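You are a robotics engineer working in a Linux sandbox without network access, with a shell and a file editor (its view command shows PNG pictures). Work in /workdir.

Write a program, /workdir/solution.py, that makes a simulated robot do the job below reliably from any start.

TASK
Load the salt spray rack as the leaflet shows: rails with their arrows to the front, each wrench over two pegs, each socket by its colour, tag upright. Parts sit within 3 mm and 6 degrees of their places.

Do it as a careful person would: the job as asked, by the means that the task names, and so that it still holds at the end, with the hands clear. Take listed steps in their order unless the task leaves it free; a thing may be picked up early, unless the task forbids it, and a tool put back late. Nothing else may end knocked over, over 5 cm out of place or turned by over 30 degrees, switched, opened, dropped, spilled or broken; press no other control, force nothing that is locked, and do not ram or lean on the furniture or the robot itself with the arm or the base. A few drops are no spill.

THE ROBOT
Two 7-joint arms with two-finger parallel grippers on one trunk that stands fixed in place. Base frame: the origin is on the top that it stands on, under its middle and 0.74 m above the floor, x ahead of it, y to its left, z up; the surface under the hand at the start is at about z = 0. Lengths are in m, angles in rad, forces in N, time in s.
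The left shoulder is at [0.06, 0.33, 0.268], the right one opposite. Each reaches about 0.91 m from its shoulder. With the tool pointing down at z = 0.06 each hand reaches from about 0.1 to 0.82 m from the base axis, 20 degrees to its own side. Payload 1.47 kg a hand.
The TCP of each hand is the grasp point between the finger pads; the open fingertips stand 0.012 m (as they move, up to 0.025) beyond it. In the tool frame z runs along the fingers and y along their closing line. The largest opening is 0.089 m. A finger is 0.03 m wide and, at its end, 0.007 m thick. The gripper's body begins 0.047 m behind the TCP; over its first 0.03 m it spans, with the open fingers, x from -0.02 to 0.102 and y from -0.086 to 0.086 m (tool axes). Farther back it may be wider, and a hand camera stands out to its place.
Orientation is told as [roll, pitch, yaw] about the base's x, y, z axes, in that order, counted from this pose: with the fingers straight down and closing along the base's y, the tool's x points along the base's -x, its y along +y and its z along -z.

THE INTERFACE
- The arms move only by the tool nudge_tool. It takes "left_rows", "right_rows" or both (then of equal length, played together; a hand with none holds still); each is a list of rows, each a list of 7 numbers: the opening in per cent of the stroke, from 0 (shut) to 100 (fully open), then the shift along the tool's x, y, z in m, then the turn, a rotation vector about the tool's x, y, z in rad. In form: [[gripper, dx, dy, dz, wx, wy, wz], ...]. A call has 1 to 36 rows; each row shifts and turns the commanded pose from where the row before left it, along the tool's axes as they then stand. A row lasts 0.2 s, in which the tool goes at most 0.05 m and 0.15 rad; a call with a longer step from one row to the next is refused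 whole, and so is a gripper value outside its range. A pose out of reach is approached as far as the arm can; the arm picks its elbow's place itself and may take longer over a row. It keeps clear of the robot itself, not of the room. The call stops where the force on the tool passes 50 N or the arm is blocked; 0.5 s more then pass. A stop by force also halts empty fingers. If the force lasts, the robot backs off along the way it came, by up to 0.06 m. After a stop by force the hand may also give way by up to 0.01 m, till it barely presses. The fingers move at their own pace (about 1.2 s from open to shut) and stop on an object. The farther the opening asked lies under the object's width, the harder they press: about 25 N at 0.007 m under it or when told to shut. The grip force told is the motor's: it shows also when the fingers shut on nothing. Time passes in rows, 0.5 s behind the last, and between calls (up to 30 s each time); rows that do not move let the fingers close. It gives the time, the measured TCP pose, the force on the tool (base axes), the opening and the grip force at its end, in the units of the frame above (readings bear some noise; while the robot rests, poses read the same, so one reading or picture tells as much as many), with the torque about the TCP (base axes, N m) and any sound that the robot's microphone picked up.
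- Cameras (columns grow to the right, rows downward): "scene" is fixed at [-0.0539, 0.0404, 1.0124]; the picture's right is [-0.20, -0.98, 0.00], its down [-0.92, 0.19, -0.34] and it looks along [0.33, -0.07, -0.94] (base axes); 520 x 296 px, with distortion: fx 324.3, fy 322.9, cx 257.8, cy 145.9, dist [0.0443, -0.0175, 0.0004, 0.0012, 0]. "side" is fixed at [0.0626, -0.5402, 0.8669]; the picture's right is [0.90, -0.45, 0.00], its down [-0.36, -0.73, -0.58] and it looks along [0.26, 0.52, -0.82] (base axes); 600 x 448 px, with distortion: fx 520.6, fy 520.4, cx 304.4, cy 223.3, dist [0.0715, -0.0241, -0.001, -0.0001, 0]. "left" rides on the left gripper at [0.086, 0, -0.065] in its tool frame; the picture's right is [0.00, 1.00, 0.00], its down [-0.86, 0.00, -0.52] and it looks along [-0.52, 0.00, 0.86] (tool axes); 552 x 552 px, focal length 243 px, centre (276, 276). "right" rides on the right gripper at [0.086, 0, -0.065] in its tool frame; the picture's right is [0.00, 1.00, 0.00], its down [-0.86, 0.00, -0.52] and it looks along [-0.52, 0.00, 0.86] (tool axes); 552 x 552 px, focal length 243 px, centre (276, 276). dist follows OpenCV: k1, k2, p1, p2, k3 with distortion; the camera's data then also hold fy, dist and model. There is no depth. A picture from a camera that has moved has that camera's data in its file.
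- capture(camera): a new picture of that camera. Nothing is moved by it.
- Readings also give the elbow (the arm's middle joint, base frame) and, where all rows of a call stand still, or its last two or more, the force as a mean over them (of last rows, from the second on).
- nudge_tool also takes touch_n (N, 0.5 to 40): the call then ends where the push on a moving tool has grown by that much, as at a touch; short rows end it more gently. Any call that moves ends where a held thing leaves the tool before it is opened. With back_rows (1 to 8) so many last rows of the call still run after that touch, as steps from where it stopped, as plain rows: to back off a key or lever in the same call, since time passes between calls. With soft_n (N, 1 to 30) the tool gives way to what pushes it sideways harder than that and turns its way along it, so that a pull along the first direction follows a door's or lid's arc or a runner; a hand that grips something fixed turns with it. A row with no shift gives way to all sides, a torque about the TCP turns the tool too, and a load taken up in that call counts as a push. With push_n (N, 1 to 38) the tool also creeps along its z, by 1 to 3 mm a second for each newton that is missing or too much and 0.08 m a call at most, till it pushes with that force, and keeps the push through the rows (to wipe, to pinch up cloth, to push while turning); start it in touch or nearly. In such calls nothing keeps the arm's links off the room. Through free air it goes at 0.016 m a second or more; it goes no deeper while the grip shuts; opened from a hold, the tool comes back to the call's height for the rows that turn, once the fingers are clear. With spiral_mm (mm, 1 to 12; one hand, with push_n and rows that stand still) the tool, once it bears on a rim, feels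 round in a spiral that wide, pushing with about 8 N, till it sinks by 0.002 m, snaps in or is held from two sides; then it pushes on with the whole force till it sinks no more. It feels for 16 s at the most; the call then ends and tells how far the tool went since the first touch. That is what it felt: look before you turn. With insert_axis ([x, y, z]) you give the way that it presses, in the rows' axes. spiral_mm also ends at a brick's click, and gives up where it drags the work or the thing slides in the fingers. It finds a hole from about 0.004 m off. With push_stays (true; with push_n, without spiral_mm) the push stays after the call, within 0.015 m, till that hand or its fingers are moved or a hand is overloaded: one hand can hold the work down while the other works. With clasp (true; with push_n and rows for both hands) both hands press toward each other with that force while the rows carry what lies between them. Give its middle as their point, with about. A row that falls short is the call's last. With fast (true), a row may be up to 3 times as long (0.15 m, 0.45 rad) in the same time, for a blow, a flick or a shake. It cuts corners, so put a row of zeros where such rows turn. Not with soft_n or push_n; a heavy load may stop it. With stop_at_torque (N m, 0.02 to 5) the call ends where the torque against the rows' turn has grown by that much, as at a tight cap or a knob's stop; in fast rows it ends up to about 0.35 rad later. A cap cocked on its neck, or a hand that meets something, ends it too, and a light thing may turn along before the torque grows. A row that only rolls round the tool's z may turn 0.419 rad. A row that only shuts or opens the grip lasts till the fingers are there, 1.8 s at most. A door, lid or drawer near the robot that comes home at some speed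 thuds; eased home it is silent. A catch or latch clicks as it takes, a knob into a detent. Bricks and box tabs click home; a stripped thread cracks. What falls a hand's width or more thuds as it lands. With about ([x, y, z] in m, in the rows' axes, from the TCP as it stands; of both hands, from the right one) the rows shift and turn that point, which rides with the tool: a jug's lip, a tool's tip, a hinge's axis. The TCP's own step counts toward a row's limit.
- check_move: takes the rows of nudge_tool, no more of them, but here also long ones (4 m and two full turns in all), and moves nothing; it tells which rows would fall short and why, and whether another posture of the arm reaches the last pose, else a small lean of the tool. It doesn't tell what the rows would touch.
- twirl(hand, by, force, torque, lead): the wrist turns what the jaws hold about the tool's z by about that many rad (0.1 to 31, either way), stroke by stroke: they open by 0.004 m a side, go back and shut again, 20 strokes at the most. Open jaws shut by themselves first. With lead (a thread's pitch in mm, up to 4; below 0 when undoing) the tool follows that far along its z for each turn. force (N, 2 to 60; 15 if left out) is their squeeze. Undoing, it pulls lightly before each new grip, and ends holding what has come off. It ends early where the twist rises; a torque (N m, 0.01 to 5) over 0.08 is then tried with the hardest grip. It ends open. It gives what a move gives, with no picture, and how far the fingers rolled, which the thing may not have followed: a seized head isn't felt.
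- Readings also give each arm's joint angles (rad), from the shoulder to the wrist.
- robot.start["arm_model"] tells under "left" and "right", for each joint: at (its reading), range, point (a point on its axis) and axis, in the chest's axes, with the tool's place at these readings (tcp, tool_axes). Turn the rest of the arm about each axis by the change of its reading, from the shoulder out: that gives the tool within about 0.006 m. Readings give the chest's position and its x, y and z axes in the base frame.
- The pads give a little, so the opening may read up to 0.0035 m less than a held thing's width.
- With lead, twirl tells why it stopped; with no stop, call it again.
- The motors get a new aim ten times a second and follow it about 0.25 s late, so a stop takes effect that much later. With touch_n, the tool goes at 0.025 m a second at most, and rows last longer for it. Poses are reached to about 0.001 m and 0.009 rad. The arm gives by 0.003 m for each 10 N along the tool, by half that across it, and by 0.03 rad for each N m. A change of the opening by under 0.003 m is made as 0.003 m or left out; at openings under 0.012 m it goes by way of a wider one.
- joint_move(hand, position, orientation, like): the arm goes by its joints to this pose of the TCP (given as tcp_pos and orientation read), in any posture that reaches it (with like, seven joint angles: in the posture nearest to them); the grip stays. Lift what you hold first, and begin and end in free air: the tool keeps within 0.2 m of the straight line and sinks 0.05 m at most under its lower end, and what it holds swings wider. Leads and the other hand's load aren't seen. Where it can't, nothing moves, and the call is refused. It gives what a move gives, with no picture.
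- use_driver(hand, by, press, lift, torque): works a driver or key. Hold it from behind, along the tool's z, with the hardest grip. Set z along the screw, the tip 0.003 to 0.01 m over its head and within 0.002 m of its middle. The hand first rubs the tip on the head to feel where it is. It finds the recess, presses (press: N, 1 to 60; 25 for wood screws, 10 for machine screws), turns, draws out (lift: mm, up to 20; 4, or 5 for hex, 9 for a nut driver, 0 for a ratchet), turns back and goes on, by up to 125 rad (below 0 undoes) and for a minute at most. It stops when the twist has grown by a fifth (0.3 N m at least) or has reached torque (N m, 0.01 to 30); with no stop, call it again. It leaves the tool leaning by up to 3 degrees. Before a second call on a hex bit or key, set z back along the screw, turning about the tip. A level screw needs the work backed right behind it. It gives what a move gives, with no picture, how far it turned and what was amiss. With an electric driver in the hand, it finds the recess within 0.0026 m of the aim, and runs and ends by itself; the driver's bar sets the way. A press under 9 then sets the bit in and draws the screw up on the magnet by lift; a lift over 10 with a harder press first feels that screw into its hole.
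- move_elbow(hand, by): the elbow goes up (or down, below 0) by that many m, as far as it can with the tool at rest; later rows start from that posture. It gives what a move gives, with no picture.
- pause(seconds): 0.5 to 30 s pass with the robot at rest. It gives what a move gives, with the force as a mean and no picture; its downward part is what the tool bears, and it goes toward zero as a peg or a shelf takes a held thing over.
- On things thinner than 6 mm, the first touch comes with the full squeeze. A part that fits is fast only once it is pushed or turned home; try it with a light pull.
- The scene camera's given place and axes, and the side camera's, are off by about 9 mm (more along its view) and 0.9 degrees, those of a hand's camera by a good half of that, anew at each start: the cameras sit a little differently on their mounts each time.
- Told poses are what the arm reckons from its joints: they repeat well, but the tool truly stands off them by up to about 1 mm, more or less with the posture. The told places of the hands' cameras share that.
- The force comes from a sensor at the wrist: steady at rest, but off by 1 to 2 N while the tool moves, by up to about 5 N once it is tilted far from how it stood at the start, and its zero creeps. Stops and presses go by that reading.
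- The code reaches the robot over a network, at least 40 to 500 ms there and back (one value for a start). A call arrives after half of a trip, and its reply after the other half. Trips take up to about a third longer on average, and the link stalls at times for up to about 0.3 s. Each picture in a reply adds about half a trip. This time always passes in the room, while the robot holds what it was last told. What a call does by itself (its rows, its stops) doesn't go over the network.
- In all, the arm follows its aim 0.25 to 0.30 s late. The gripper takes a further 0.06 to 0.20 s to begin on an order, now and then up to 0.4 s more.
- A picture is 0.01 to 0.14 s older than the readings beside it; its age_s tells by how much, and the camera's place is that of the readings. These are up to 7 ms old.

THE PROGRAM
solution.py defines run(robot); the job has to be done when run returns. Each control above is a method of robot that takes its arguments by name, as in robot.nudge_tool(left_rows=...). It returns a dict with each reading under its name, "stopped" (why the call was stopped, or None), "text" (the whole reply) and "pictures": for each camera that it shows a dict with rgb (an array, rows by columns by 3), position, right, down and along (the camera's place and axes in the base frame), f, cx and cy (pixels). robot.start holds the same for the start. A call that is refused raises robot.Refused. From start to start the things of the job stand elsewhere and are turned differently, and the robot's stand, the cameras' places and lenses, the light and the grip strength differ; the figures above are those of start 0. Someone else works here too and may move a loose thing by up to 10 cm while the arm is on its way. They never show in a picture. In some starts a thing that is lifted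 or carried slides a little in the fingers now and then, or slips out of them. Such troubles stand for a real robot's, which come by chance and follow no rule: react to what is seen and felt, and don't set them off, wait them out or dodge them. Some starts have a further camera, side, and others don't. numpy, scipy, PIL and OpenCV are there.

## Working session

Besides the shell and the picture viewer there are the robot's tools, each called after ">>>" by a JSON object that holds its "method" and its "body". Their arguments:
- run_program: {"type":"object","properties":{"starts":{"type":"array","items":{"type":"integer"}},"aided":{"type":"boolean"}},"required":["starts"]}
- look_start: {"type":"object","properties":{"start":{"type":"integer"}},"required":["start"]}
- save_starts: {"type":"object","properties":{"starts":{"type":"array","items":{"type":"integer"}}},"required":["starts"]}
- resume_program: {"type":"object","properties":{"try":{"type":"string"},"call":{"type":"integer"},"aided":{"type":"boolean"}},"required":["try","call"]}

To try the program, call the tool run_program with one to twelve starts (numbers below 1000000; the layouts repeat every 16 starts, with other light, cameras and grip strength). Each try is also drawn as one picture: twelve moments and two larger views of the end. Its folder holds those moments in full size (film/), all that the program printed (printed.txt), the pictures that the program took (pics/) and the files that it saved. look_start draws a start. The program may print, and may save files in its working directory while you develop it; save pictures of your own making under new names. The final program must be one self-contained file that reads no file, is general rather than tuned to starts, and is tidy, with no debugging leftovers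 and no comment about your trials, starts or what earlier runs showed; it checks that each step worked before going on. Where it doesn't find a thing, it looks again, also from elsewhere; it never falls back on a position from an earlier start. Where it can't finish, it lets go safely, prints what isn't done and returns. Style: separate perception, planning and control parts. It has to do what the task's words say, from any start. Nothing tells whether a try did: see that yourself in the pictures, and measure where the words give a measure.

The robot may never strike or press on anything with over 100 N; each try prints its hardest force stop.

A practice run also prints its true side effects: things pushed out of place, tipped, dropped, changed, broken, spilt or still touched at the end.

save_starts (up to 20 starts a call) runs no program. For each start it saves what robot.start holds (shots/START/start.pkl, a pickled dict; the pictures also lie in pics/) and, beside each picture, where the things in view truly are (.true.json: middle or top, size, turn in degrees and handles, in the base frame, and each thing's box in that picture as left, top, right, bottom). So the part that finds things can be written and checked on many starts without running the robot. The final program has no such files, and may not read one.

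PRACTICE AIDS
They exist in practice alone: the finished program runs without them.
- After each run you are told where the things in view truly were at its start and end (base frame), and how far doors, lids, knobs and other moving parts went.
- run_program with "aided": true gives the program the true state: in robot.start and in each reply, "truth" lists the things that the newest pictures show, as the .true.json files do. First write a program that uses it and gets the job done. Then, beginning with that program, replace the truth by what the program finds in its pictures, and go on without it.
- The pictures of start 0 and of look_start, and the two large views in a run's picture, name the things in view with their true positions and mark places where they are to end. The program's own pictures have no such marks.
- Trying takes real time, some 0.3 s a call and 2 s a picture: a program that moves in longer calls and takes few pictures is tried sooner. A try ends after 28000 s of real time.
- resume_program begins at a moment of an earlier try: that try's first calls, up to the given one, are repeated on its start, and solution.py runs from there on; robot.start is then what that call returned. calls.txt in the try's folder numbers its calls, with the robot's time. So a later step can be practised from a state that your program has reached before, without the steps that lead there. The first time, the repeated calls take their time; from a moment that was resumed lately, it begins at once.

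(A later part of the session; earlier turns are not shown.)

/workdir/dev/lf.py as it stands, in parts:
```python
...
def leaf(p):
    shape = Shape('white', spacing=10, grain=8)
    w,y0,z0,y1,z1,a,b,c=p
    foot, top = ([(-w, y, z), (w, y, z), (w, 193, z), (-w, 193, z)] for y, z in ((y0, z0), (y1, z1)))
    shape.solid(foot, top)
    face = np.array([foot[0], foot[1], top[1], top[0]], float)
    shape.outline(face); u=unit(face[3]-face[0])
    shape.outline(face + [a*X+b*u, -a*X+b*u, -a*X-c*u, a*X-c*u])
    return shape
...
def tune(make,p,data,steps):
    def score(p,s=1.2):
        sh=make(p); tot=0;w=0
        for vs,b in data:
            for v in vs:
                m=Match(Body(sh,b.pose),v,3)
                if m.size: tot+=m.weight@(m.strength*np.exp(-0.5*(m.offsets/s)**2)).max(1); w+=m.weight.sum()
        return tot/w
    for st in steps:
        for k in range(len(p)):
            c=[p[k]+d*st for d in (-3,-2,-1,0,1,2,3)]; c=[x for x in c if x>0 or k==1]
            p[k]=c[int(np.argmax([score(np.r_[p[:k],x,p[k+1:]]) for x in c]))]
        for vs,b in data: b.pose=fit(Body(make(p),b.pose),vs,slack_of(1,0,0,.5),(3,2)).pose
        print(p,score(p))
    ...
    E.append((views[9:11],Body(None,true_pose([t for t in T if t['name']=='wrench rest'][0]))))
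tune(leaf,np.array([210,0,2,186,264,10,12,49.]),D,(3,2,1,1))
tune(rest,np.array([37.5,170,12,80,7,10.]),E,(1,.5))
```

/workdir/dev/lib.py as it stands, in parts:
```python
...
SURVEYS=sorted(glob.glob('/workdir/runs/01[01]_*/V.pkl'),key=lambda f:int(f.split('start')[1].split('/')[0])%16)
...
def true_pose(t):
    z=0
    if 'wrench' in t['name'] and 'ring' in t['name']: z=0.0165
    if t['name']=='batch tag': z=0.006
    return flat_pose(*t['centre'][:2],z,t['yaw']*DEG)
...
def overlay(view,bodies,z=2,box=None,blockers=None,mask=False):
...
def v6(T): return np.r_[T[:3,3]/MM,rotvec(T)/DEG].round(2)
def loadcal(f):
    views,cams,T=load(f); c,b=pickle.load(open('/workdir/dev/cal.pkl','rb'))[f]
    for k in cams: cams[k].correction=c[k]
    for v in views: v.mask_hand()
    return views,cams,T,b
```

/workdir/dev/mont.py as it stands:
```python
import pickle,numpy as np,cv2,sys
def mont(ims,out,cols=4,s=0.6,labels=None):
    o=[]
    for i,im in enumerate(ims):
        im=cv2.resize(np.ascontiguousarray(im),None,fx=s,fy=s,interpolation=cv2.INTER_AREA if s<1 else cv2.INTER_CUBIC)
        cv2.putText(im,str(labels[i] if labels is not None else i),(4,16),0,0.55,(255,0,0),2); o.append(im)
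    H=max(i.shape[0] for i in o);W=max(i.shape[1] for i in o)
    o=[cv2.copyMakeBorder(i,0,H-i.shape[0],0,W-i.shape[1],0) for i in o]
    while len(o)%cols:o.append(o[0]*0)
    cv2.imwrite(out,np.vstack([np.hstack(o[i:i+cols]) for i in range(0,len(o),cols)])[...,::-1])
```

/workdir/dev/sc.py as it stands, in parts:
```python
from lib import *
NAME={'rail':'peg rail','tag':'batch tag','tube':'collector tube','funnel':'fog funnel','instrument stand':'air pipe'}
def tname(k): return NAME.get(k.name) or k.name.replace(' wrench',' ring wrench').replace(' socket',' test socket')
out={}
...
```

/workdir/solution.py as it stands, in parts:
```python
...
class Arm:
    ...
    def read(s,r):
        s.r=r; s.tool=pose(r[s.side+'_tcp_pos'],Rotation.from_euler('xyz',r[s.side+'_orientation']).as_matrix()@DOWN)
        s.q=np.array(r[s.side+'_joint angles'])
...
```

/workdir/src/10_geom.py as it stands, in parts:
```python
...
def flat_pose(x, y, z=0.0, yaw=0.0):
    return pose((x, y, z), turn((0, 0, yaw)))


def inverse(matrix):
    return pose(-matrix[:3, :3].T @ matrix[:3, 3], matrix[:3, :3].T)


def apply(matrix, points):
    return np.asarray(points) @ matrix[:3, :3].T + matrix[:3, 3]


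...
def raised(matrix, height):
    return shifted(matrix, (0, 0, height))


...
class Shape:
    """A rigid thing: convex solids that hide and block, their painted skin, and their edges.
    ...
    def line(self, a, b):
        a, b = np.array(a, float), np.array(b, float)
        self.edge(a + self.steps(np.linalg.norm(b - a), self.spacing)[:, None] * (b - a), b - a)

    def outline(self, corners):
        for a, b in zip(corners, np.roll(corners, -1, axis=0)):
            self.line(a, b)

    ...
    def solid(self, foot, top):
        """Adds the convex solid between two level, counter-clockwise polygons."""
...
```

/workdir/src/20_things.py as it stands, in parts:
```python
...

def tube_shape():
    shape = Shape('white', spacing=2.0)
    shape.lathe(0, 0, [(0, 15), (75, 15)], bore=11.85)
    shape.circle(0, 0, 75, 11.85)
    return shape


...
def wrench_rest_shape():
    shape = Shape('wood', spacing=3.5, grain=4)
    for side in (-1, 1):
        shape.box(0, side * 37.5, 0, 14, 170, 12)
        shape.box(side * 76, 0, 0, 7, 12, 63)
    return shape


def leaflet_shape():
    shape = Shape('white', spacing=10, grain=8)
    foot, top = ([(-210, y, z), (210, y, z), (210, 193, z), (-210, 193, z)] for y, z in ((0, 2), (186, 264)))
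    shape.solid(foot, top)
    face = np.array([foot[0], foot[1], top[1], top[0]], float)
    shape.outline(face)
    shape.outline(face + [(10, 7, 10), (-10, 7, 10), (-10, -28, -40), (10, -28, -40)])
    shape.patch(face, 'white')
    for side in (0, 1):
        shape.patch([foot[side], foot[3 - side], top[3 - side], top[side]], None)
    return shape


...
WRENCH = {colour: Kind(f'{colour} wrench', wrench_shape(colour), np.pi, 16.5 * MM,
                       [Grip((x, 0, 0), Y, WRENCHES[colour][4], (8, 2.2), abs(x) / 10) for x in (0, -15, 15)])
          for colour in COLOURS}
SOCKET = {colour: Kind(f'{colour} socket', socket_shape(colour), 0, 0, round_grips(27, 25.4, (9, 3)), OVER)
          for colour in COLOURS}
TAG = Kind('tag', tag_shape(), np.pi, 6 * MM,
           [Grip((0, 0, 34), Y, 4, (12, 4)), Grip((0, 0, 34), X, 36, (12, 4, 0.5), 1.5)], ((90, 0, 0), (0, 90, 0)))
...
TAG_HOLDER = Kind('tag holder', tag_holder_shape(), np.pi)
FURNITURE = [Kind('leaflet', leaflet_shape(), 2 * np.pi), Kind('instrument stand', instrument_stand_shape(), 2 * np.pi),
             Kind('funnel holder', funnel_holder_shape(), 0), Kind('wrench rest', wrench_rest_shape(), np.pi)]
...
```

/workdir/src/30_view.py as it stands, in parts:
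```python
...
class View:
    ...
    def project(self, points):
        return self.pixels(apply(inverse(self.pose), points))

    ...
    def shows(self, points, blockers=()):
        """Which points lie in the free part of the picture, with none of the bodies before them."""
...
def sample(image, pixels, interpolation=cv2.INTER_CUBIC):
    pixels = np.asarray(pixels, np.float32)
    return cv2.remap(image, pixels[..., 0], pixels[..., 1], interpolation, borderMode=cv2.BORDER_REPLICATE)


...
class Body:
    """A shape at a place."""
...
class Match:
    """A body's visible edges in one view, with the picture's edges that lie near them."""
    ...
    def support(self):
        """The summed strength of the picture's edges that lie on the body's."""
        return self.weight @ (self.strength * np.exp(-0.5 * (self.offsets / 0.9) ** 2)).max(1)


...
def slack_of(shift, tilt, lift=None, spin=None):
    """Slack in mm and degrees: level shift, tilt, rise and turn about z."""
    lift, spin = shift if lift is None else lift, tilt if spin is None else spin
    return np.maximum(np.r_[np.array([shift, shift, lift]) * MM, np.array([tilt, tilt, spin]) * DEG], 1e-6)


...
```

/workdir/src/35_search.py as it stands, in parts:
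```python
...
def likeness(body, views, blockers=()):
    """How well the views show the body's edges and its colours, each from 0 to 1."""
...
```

```bash
cd /workdir/dev; cat > lf2.py <<'E'
from lib import *
import json
def leaf(p):
    shape = Shape('white', spacing=10, grain=8)
    w,y0,z0,y1,z1=p
    foot, top = ([(-w, y, z), (w, y, z), (w, 193, z), (-w, 193, z)] for y, z in ((y0, z0), (y1, z1)))
    shape.solid(foot, top)
    face = np.array([foot[0], foot[1], top[1], top[0]], float)
    shape.outline(face)
    return shape
ims=[]
for i,ks in ((3,(0,1)),(14,(0,1,9,2))):
    views,cams,T,bp=loadcal(SURVEYS[i]); t=[t for t in T if t['name']=='leaflet'][0]
    P=flat_pose(*t['centre'][:2],0,t['yaw']*DEG)@flat_pose(0,-0.096,0)
    b=fit(Body(leaf((210,0,2,165,264)),P),views,slack_of(3,0,0,1),(4,3,2)); print(v6(inverse(P)@b.pose),likeness(b,views))
    for k in ks: ims.append(overlay(views[k],[b],2))
mont(ims,'../v/a.png',3,0.55)
E
python3 lf2.py
```

```text
[-2.41  0.81 -0.    0.    0.   -0.65] (np.float64(0.635832841928862), np.float64(0.0))
[ 0.52  0.27  0.   -0.    0.    0.3 ] (np.float64(0.6260609372882694), np.float64(0.0))
```

View /workdir/v/a.png

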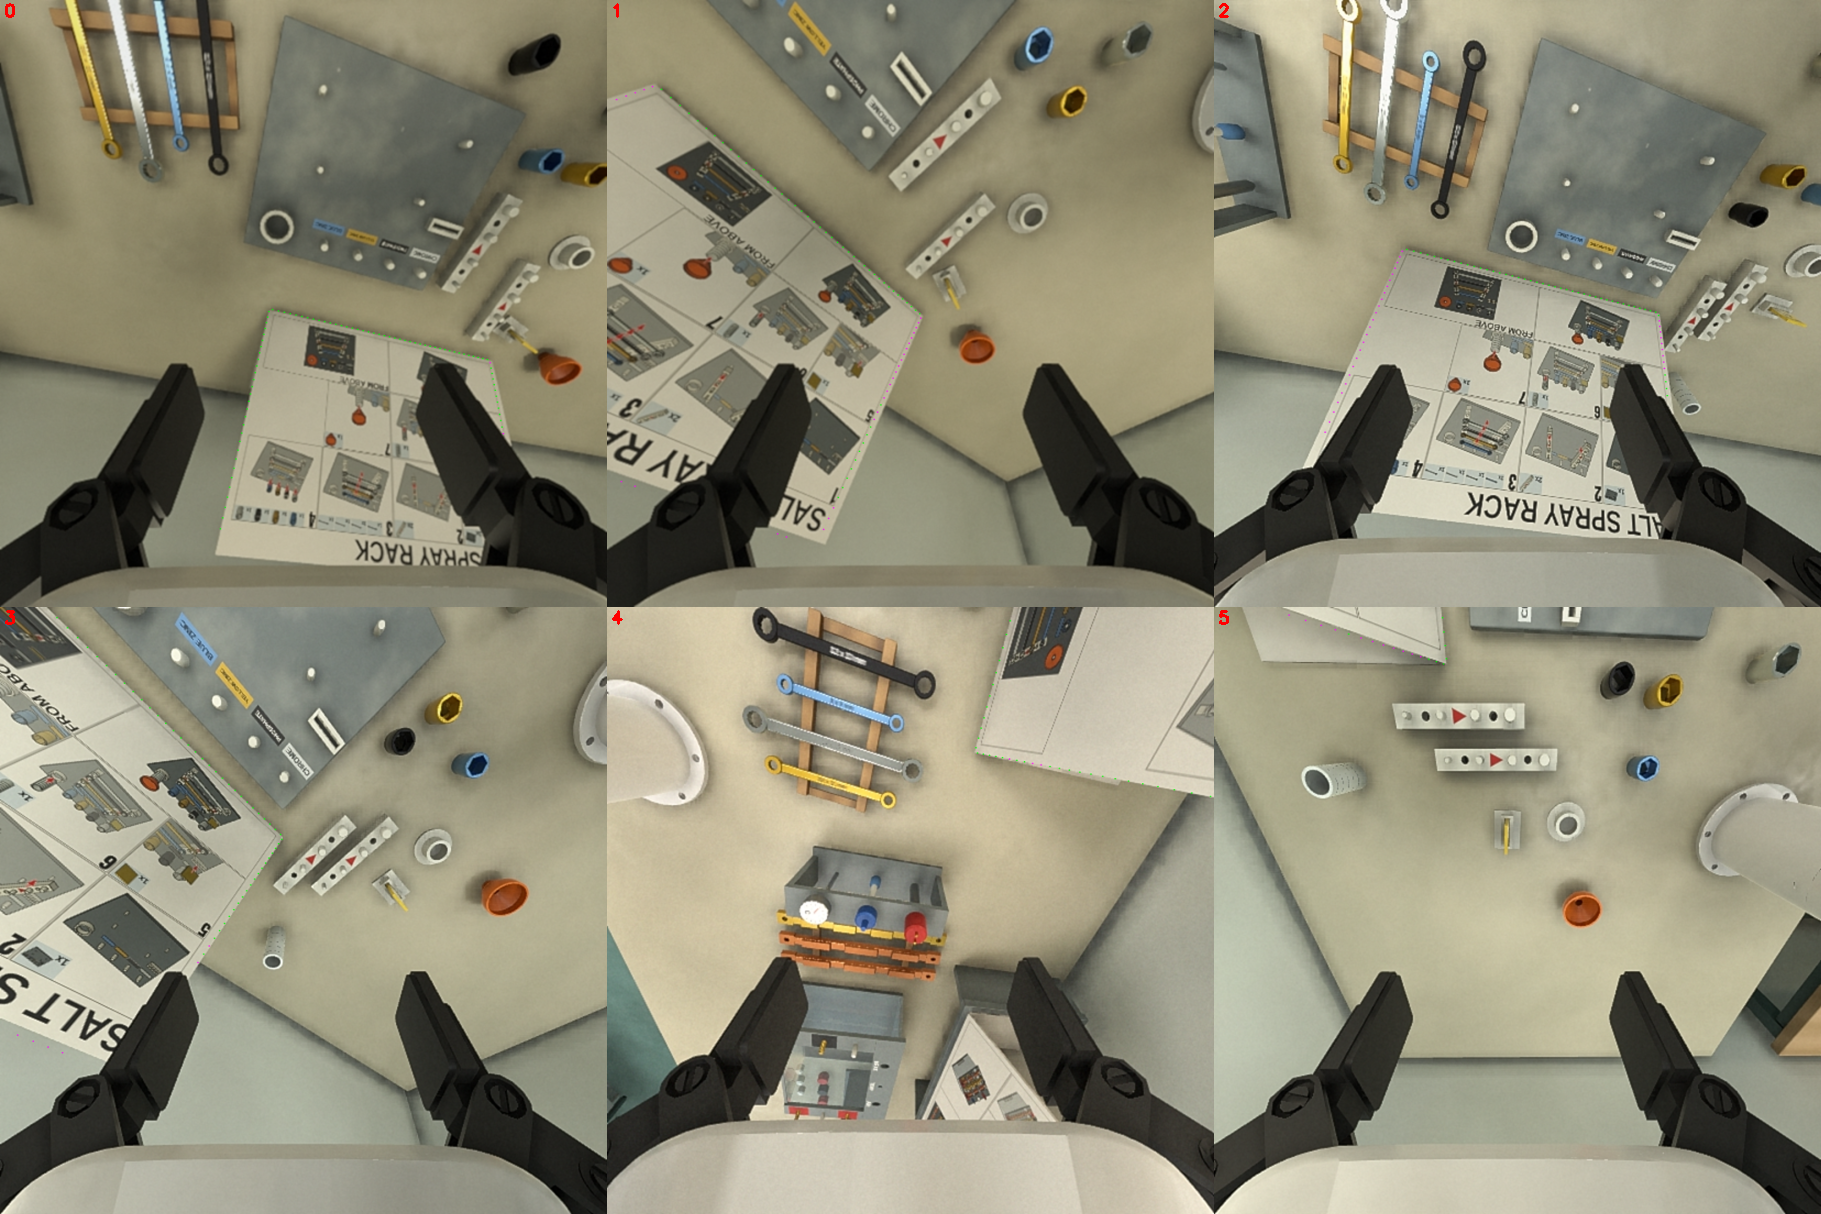

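```bash
cd /workdir/dev; python3 - <<'E'
s=open('lf.py').read()
s=s.replace("w,y0,z0,y1,z1,a,b,c=p","w,y0,z0,y1,z1=210,0,2,186,264; a,b,c=p")
s=s.replace("c=[x for x in c if x>0 or k==1]","c=[x for x in c if x>4.5]")
s=s[:s.index('tune(leaf')]+"tune(leaf,np.array([8,8,45.]),D,(2,1,1))\n"
open('lf.py','w').write(s)
E
python3 lf.py
```

```text
[ 8. 10. 45.] 0.6843604591919307
[ 8. 10. 44.] 0.6841533452013202
[ 7. 10. 44.] 0.6848419784820979
```

```bash
cd /workdir; python3 - <<'E'
s=open('src/20_things.py').read()
s=s.replace("shape.box(side * 76, 0, 0, 7, 12, 63)","shape.box(side * 80.5, 0, 0, 4, 9, 63)")
s=s.replace("[(10, 7, 10), (-10, 7, 10), (-10, -28, -40), (10, -28, -40)]","[(7, 6, 8.5), (-7, 6, 8.5), (-7, -25.5, -36), (7, -25.5, -36)]")
s=s.replace('''def tube_shape():''','''def hexagon_marks():
    marks = Shape(spacing=1.5)
    marks.outline([(10.7 * np.sin(angle), 10.7 * np.cos(angle), 38) for angle in np.arange(6) * np.pi / 3])
    return marks


def lettering_marks():
    marks = Shape()
    marks.solid(*([(-18, -2, z), (18, -2, z), (18, 2, z), (-18, 2, z)] for z in (0, 46)))
    for x in range(-9, 10, 2):
        marks.line((x, -2, 16), (x, -2, 41))
    return marks


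def tube_shape():''')
open('src/20_things.py','w').write(s)
E
cat > dev/mk.py <<'E'
from lib import *
NAME={'rail':'peg rail','tag':'batch tag','tube':'collector tube','funnel':'fog funnel','instrument stand':'air pipe'}
def tname(k): return NAME.get(k.name) or k.name.replace(' wrench',' ring wrench').replace(' socket',' test socket')
H=hexagon_marks(); Lt=lettering_marks()
def sc(marks,p,views,bl):
    ms=[Match(Body(marks,p),v,2,bl) for v in views]
    return sum(m.support()-0.4*m.weight.sum() for m in ms if m.size)
for i,f in enumerate(SURVEYS):
    views,cams,T,bp=loadcal(f); s=''
    for k in [*WRENCH.values(),*SOCKET.values(),TAG]:
        t=[t for t in T if t['name']==tname(k)][0]; P=true_pose(t)
        bl=[Body(TAG_HOLDER.shape,raised(P,-.006))] if k is TAG else []
        if 'wrench' in k.name:
            r=[]
            for a in (0,np.pi):
                b=fit(Body(k.shape,P@flat_pose(0,0,0,a)),views,RESTING); r.append(sc(k.shape,b.pose,views,bl))
            s+=' %6.1f'%(r[0]-r[1])
        else:
            P=fit(Body(k.shape,P),views,slack_of(4,.3,.4,1e-3),riders=bl).pose
            if k is TAG: s+='  tag %.0f %.0f'%tuple(sc(Lt,P@flat_pose(0,0,0,a),views,bl) for a in (0,np.pi))
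            else:
                A=np.arange(-30,30,3); r=[sc(H,P@flat_pose(0,0,0,a*DEG),views,bl) for a in A]; s+=' %4d'%A[np.argmax(r)]
    print(i,s)
E
cd dev; python3 mk.py
```

```text
0    22.3   13.6   20.8   10.6    0    0    0    0  tag -11 0
1     8.8   20.3    3.2   -5.2    0    0    0    0  tag -9 0
2    18.2   22.3    8.6   19.9    0    0    0    0  tag 3 1
3     3.1   11.9    1.7   -4.1    0   -3    0    0  tag 48 20
4     8.1   18.9    8.1    1.6    0    0    0    0  tag -18 38
5    31.9   29.4   26.2   28.0    0    0    0    0  tag -2 0
6    33.0   36.6   20.3   22.3    0    0    0    0  tag -1 0
7    16.8    5.1   11.6   12.9    0    0    0    0  tag -30 0
8     7.5    9.7   11.6    4.0    0    0    0    0  tag 47 54
9    18.2   17.3   14.5    8.4    0    0    0    0  tag 32 -4
10    18.7   16.7   17.0   11.7    0    0    0    0  tag -4 0
11    16.3   31.1    7.0   11.3    0    0    0    0  tag 58 -2
12     9.7    5.4   20.5    0.2    0    0    0    3  tag 24 8
13    12.1    7.5    5.6    6.7    0    0    0    0  tag 2 -3
14    20.4   13.0   17.2   15.5    0    0    0    0  tag 61 6
```

```bash
cd /workdir/dev; cat > q.py <<'E'
from lib import *
ims=[];lab=[]
for i,f in enumerate(SURVEYS):
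    views,cams,T,bp=loadcal(f); P=true_pose([t for t in T if t['name']=='batch tag'][0])
    for k,v in enumerate(views):
        e=apply(inverse(P),v.eye)-(0,0,.03); c=e[1]/np.linalg.norm(e)
        if c>0.16 and v.shows(apply(P,[(0,0,.03)])).all():
            g=np.stack(np.meshgrid(np.linspace(.025,-.025,150),[.002],np.linspace(.05,0,150),indexing='ij'),-1)[:,0].transpose(1,0,2)
            ims.append(sample(v.rgb,v.project(apply(P,g)))); lab.append('%d/%d %.2f'%(i,k,c))
print(lab); mont(ims[:16],'../v/a.png',8,1.3,lab)
E
python3 q.py
```

```text
['11/7 0.21']
```

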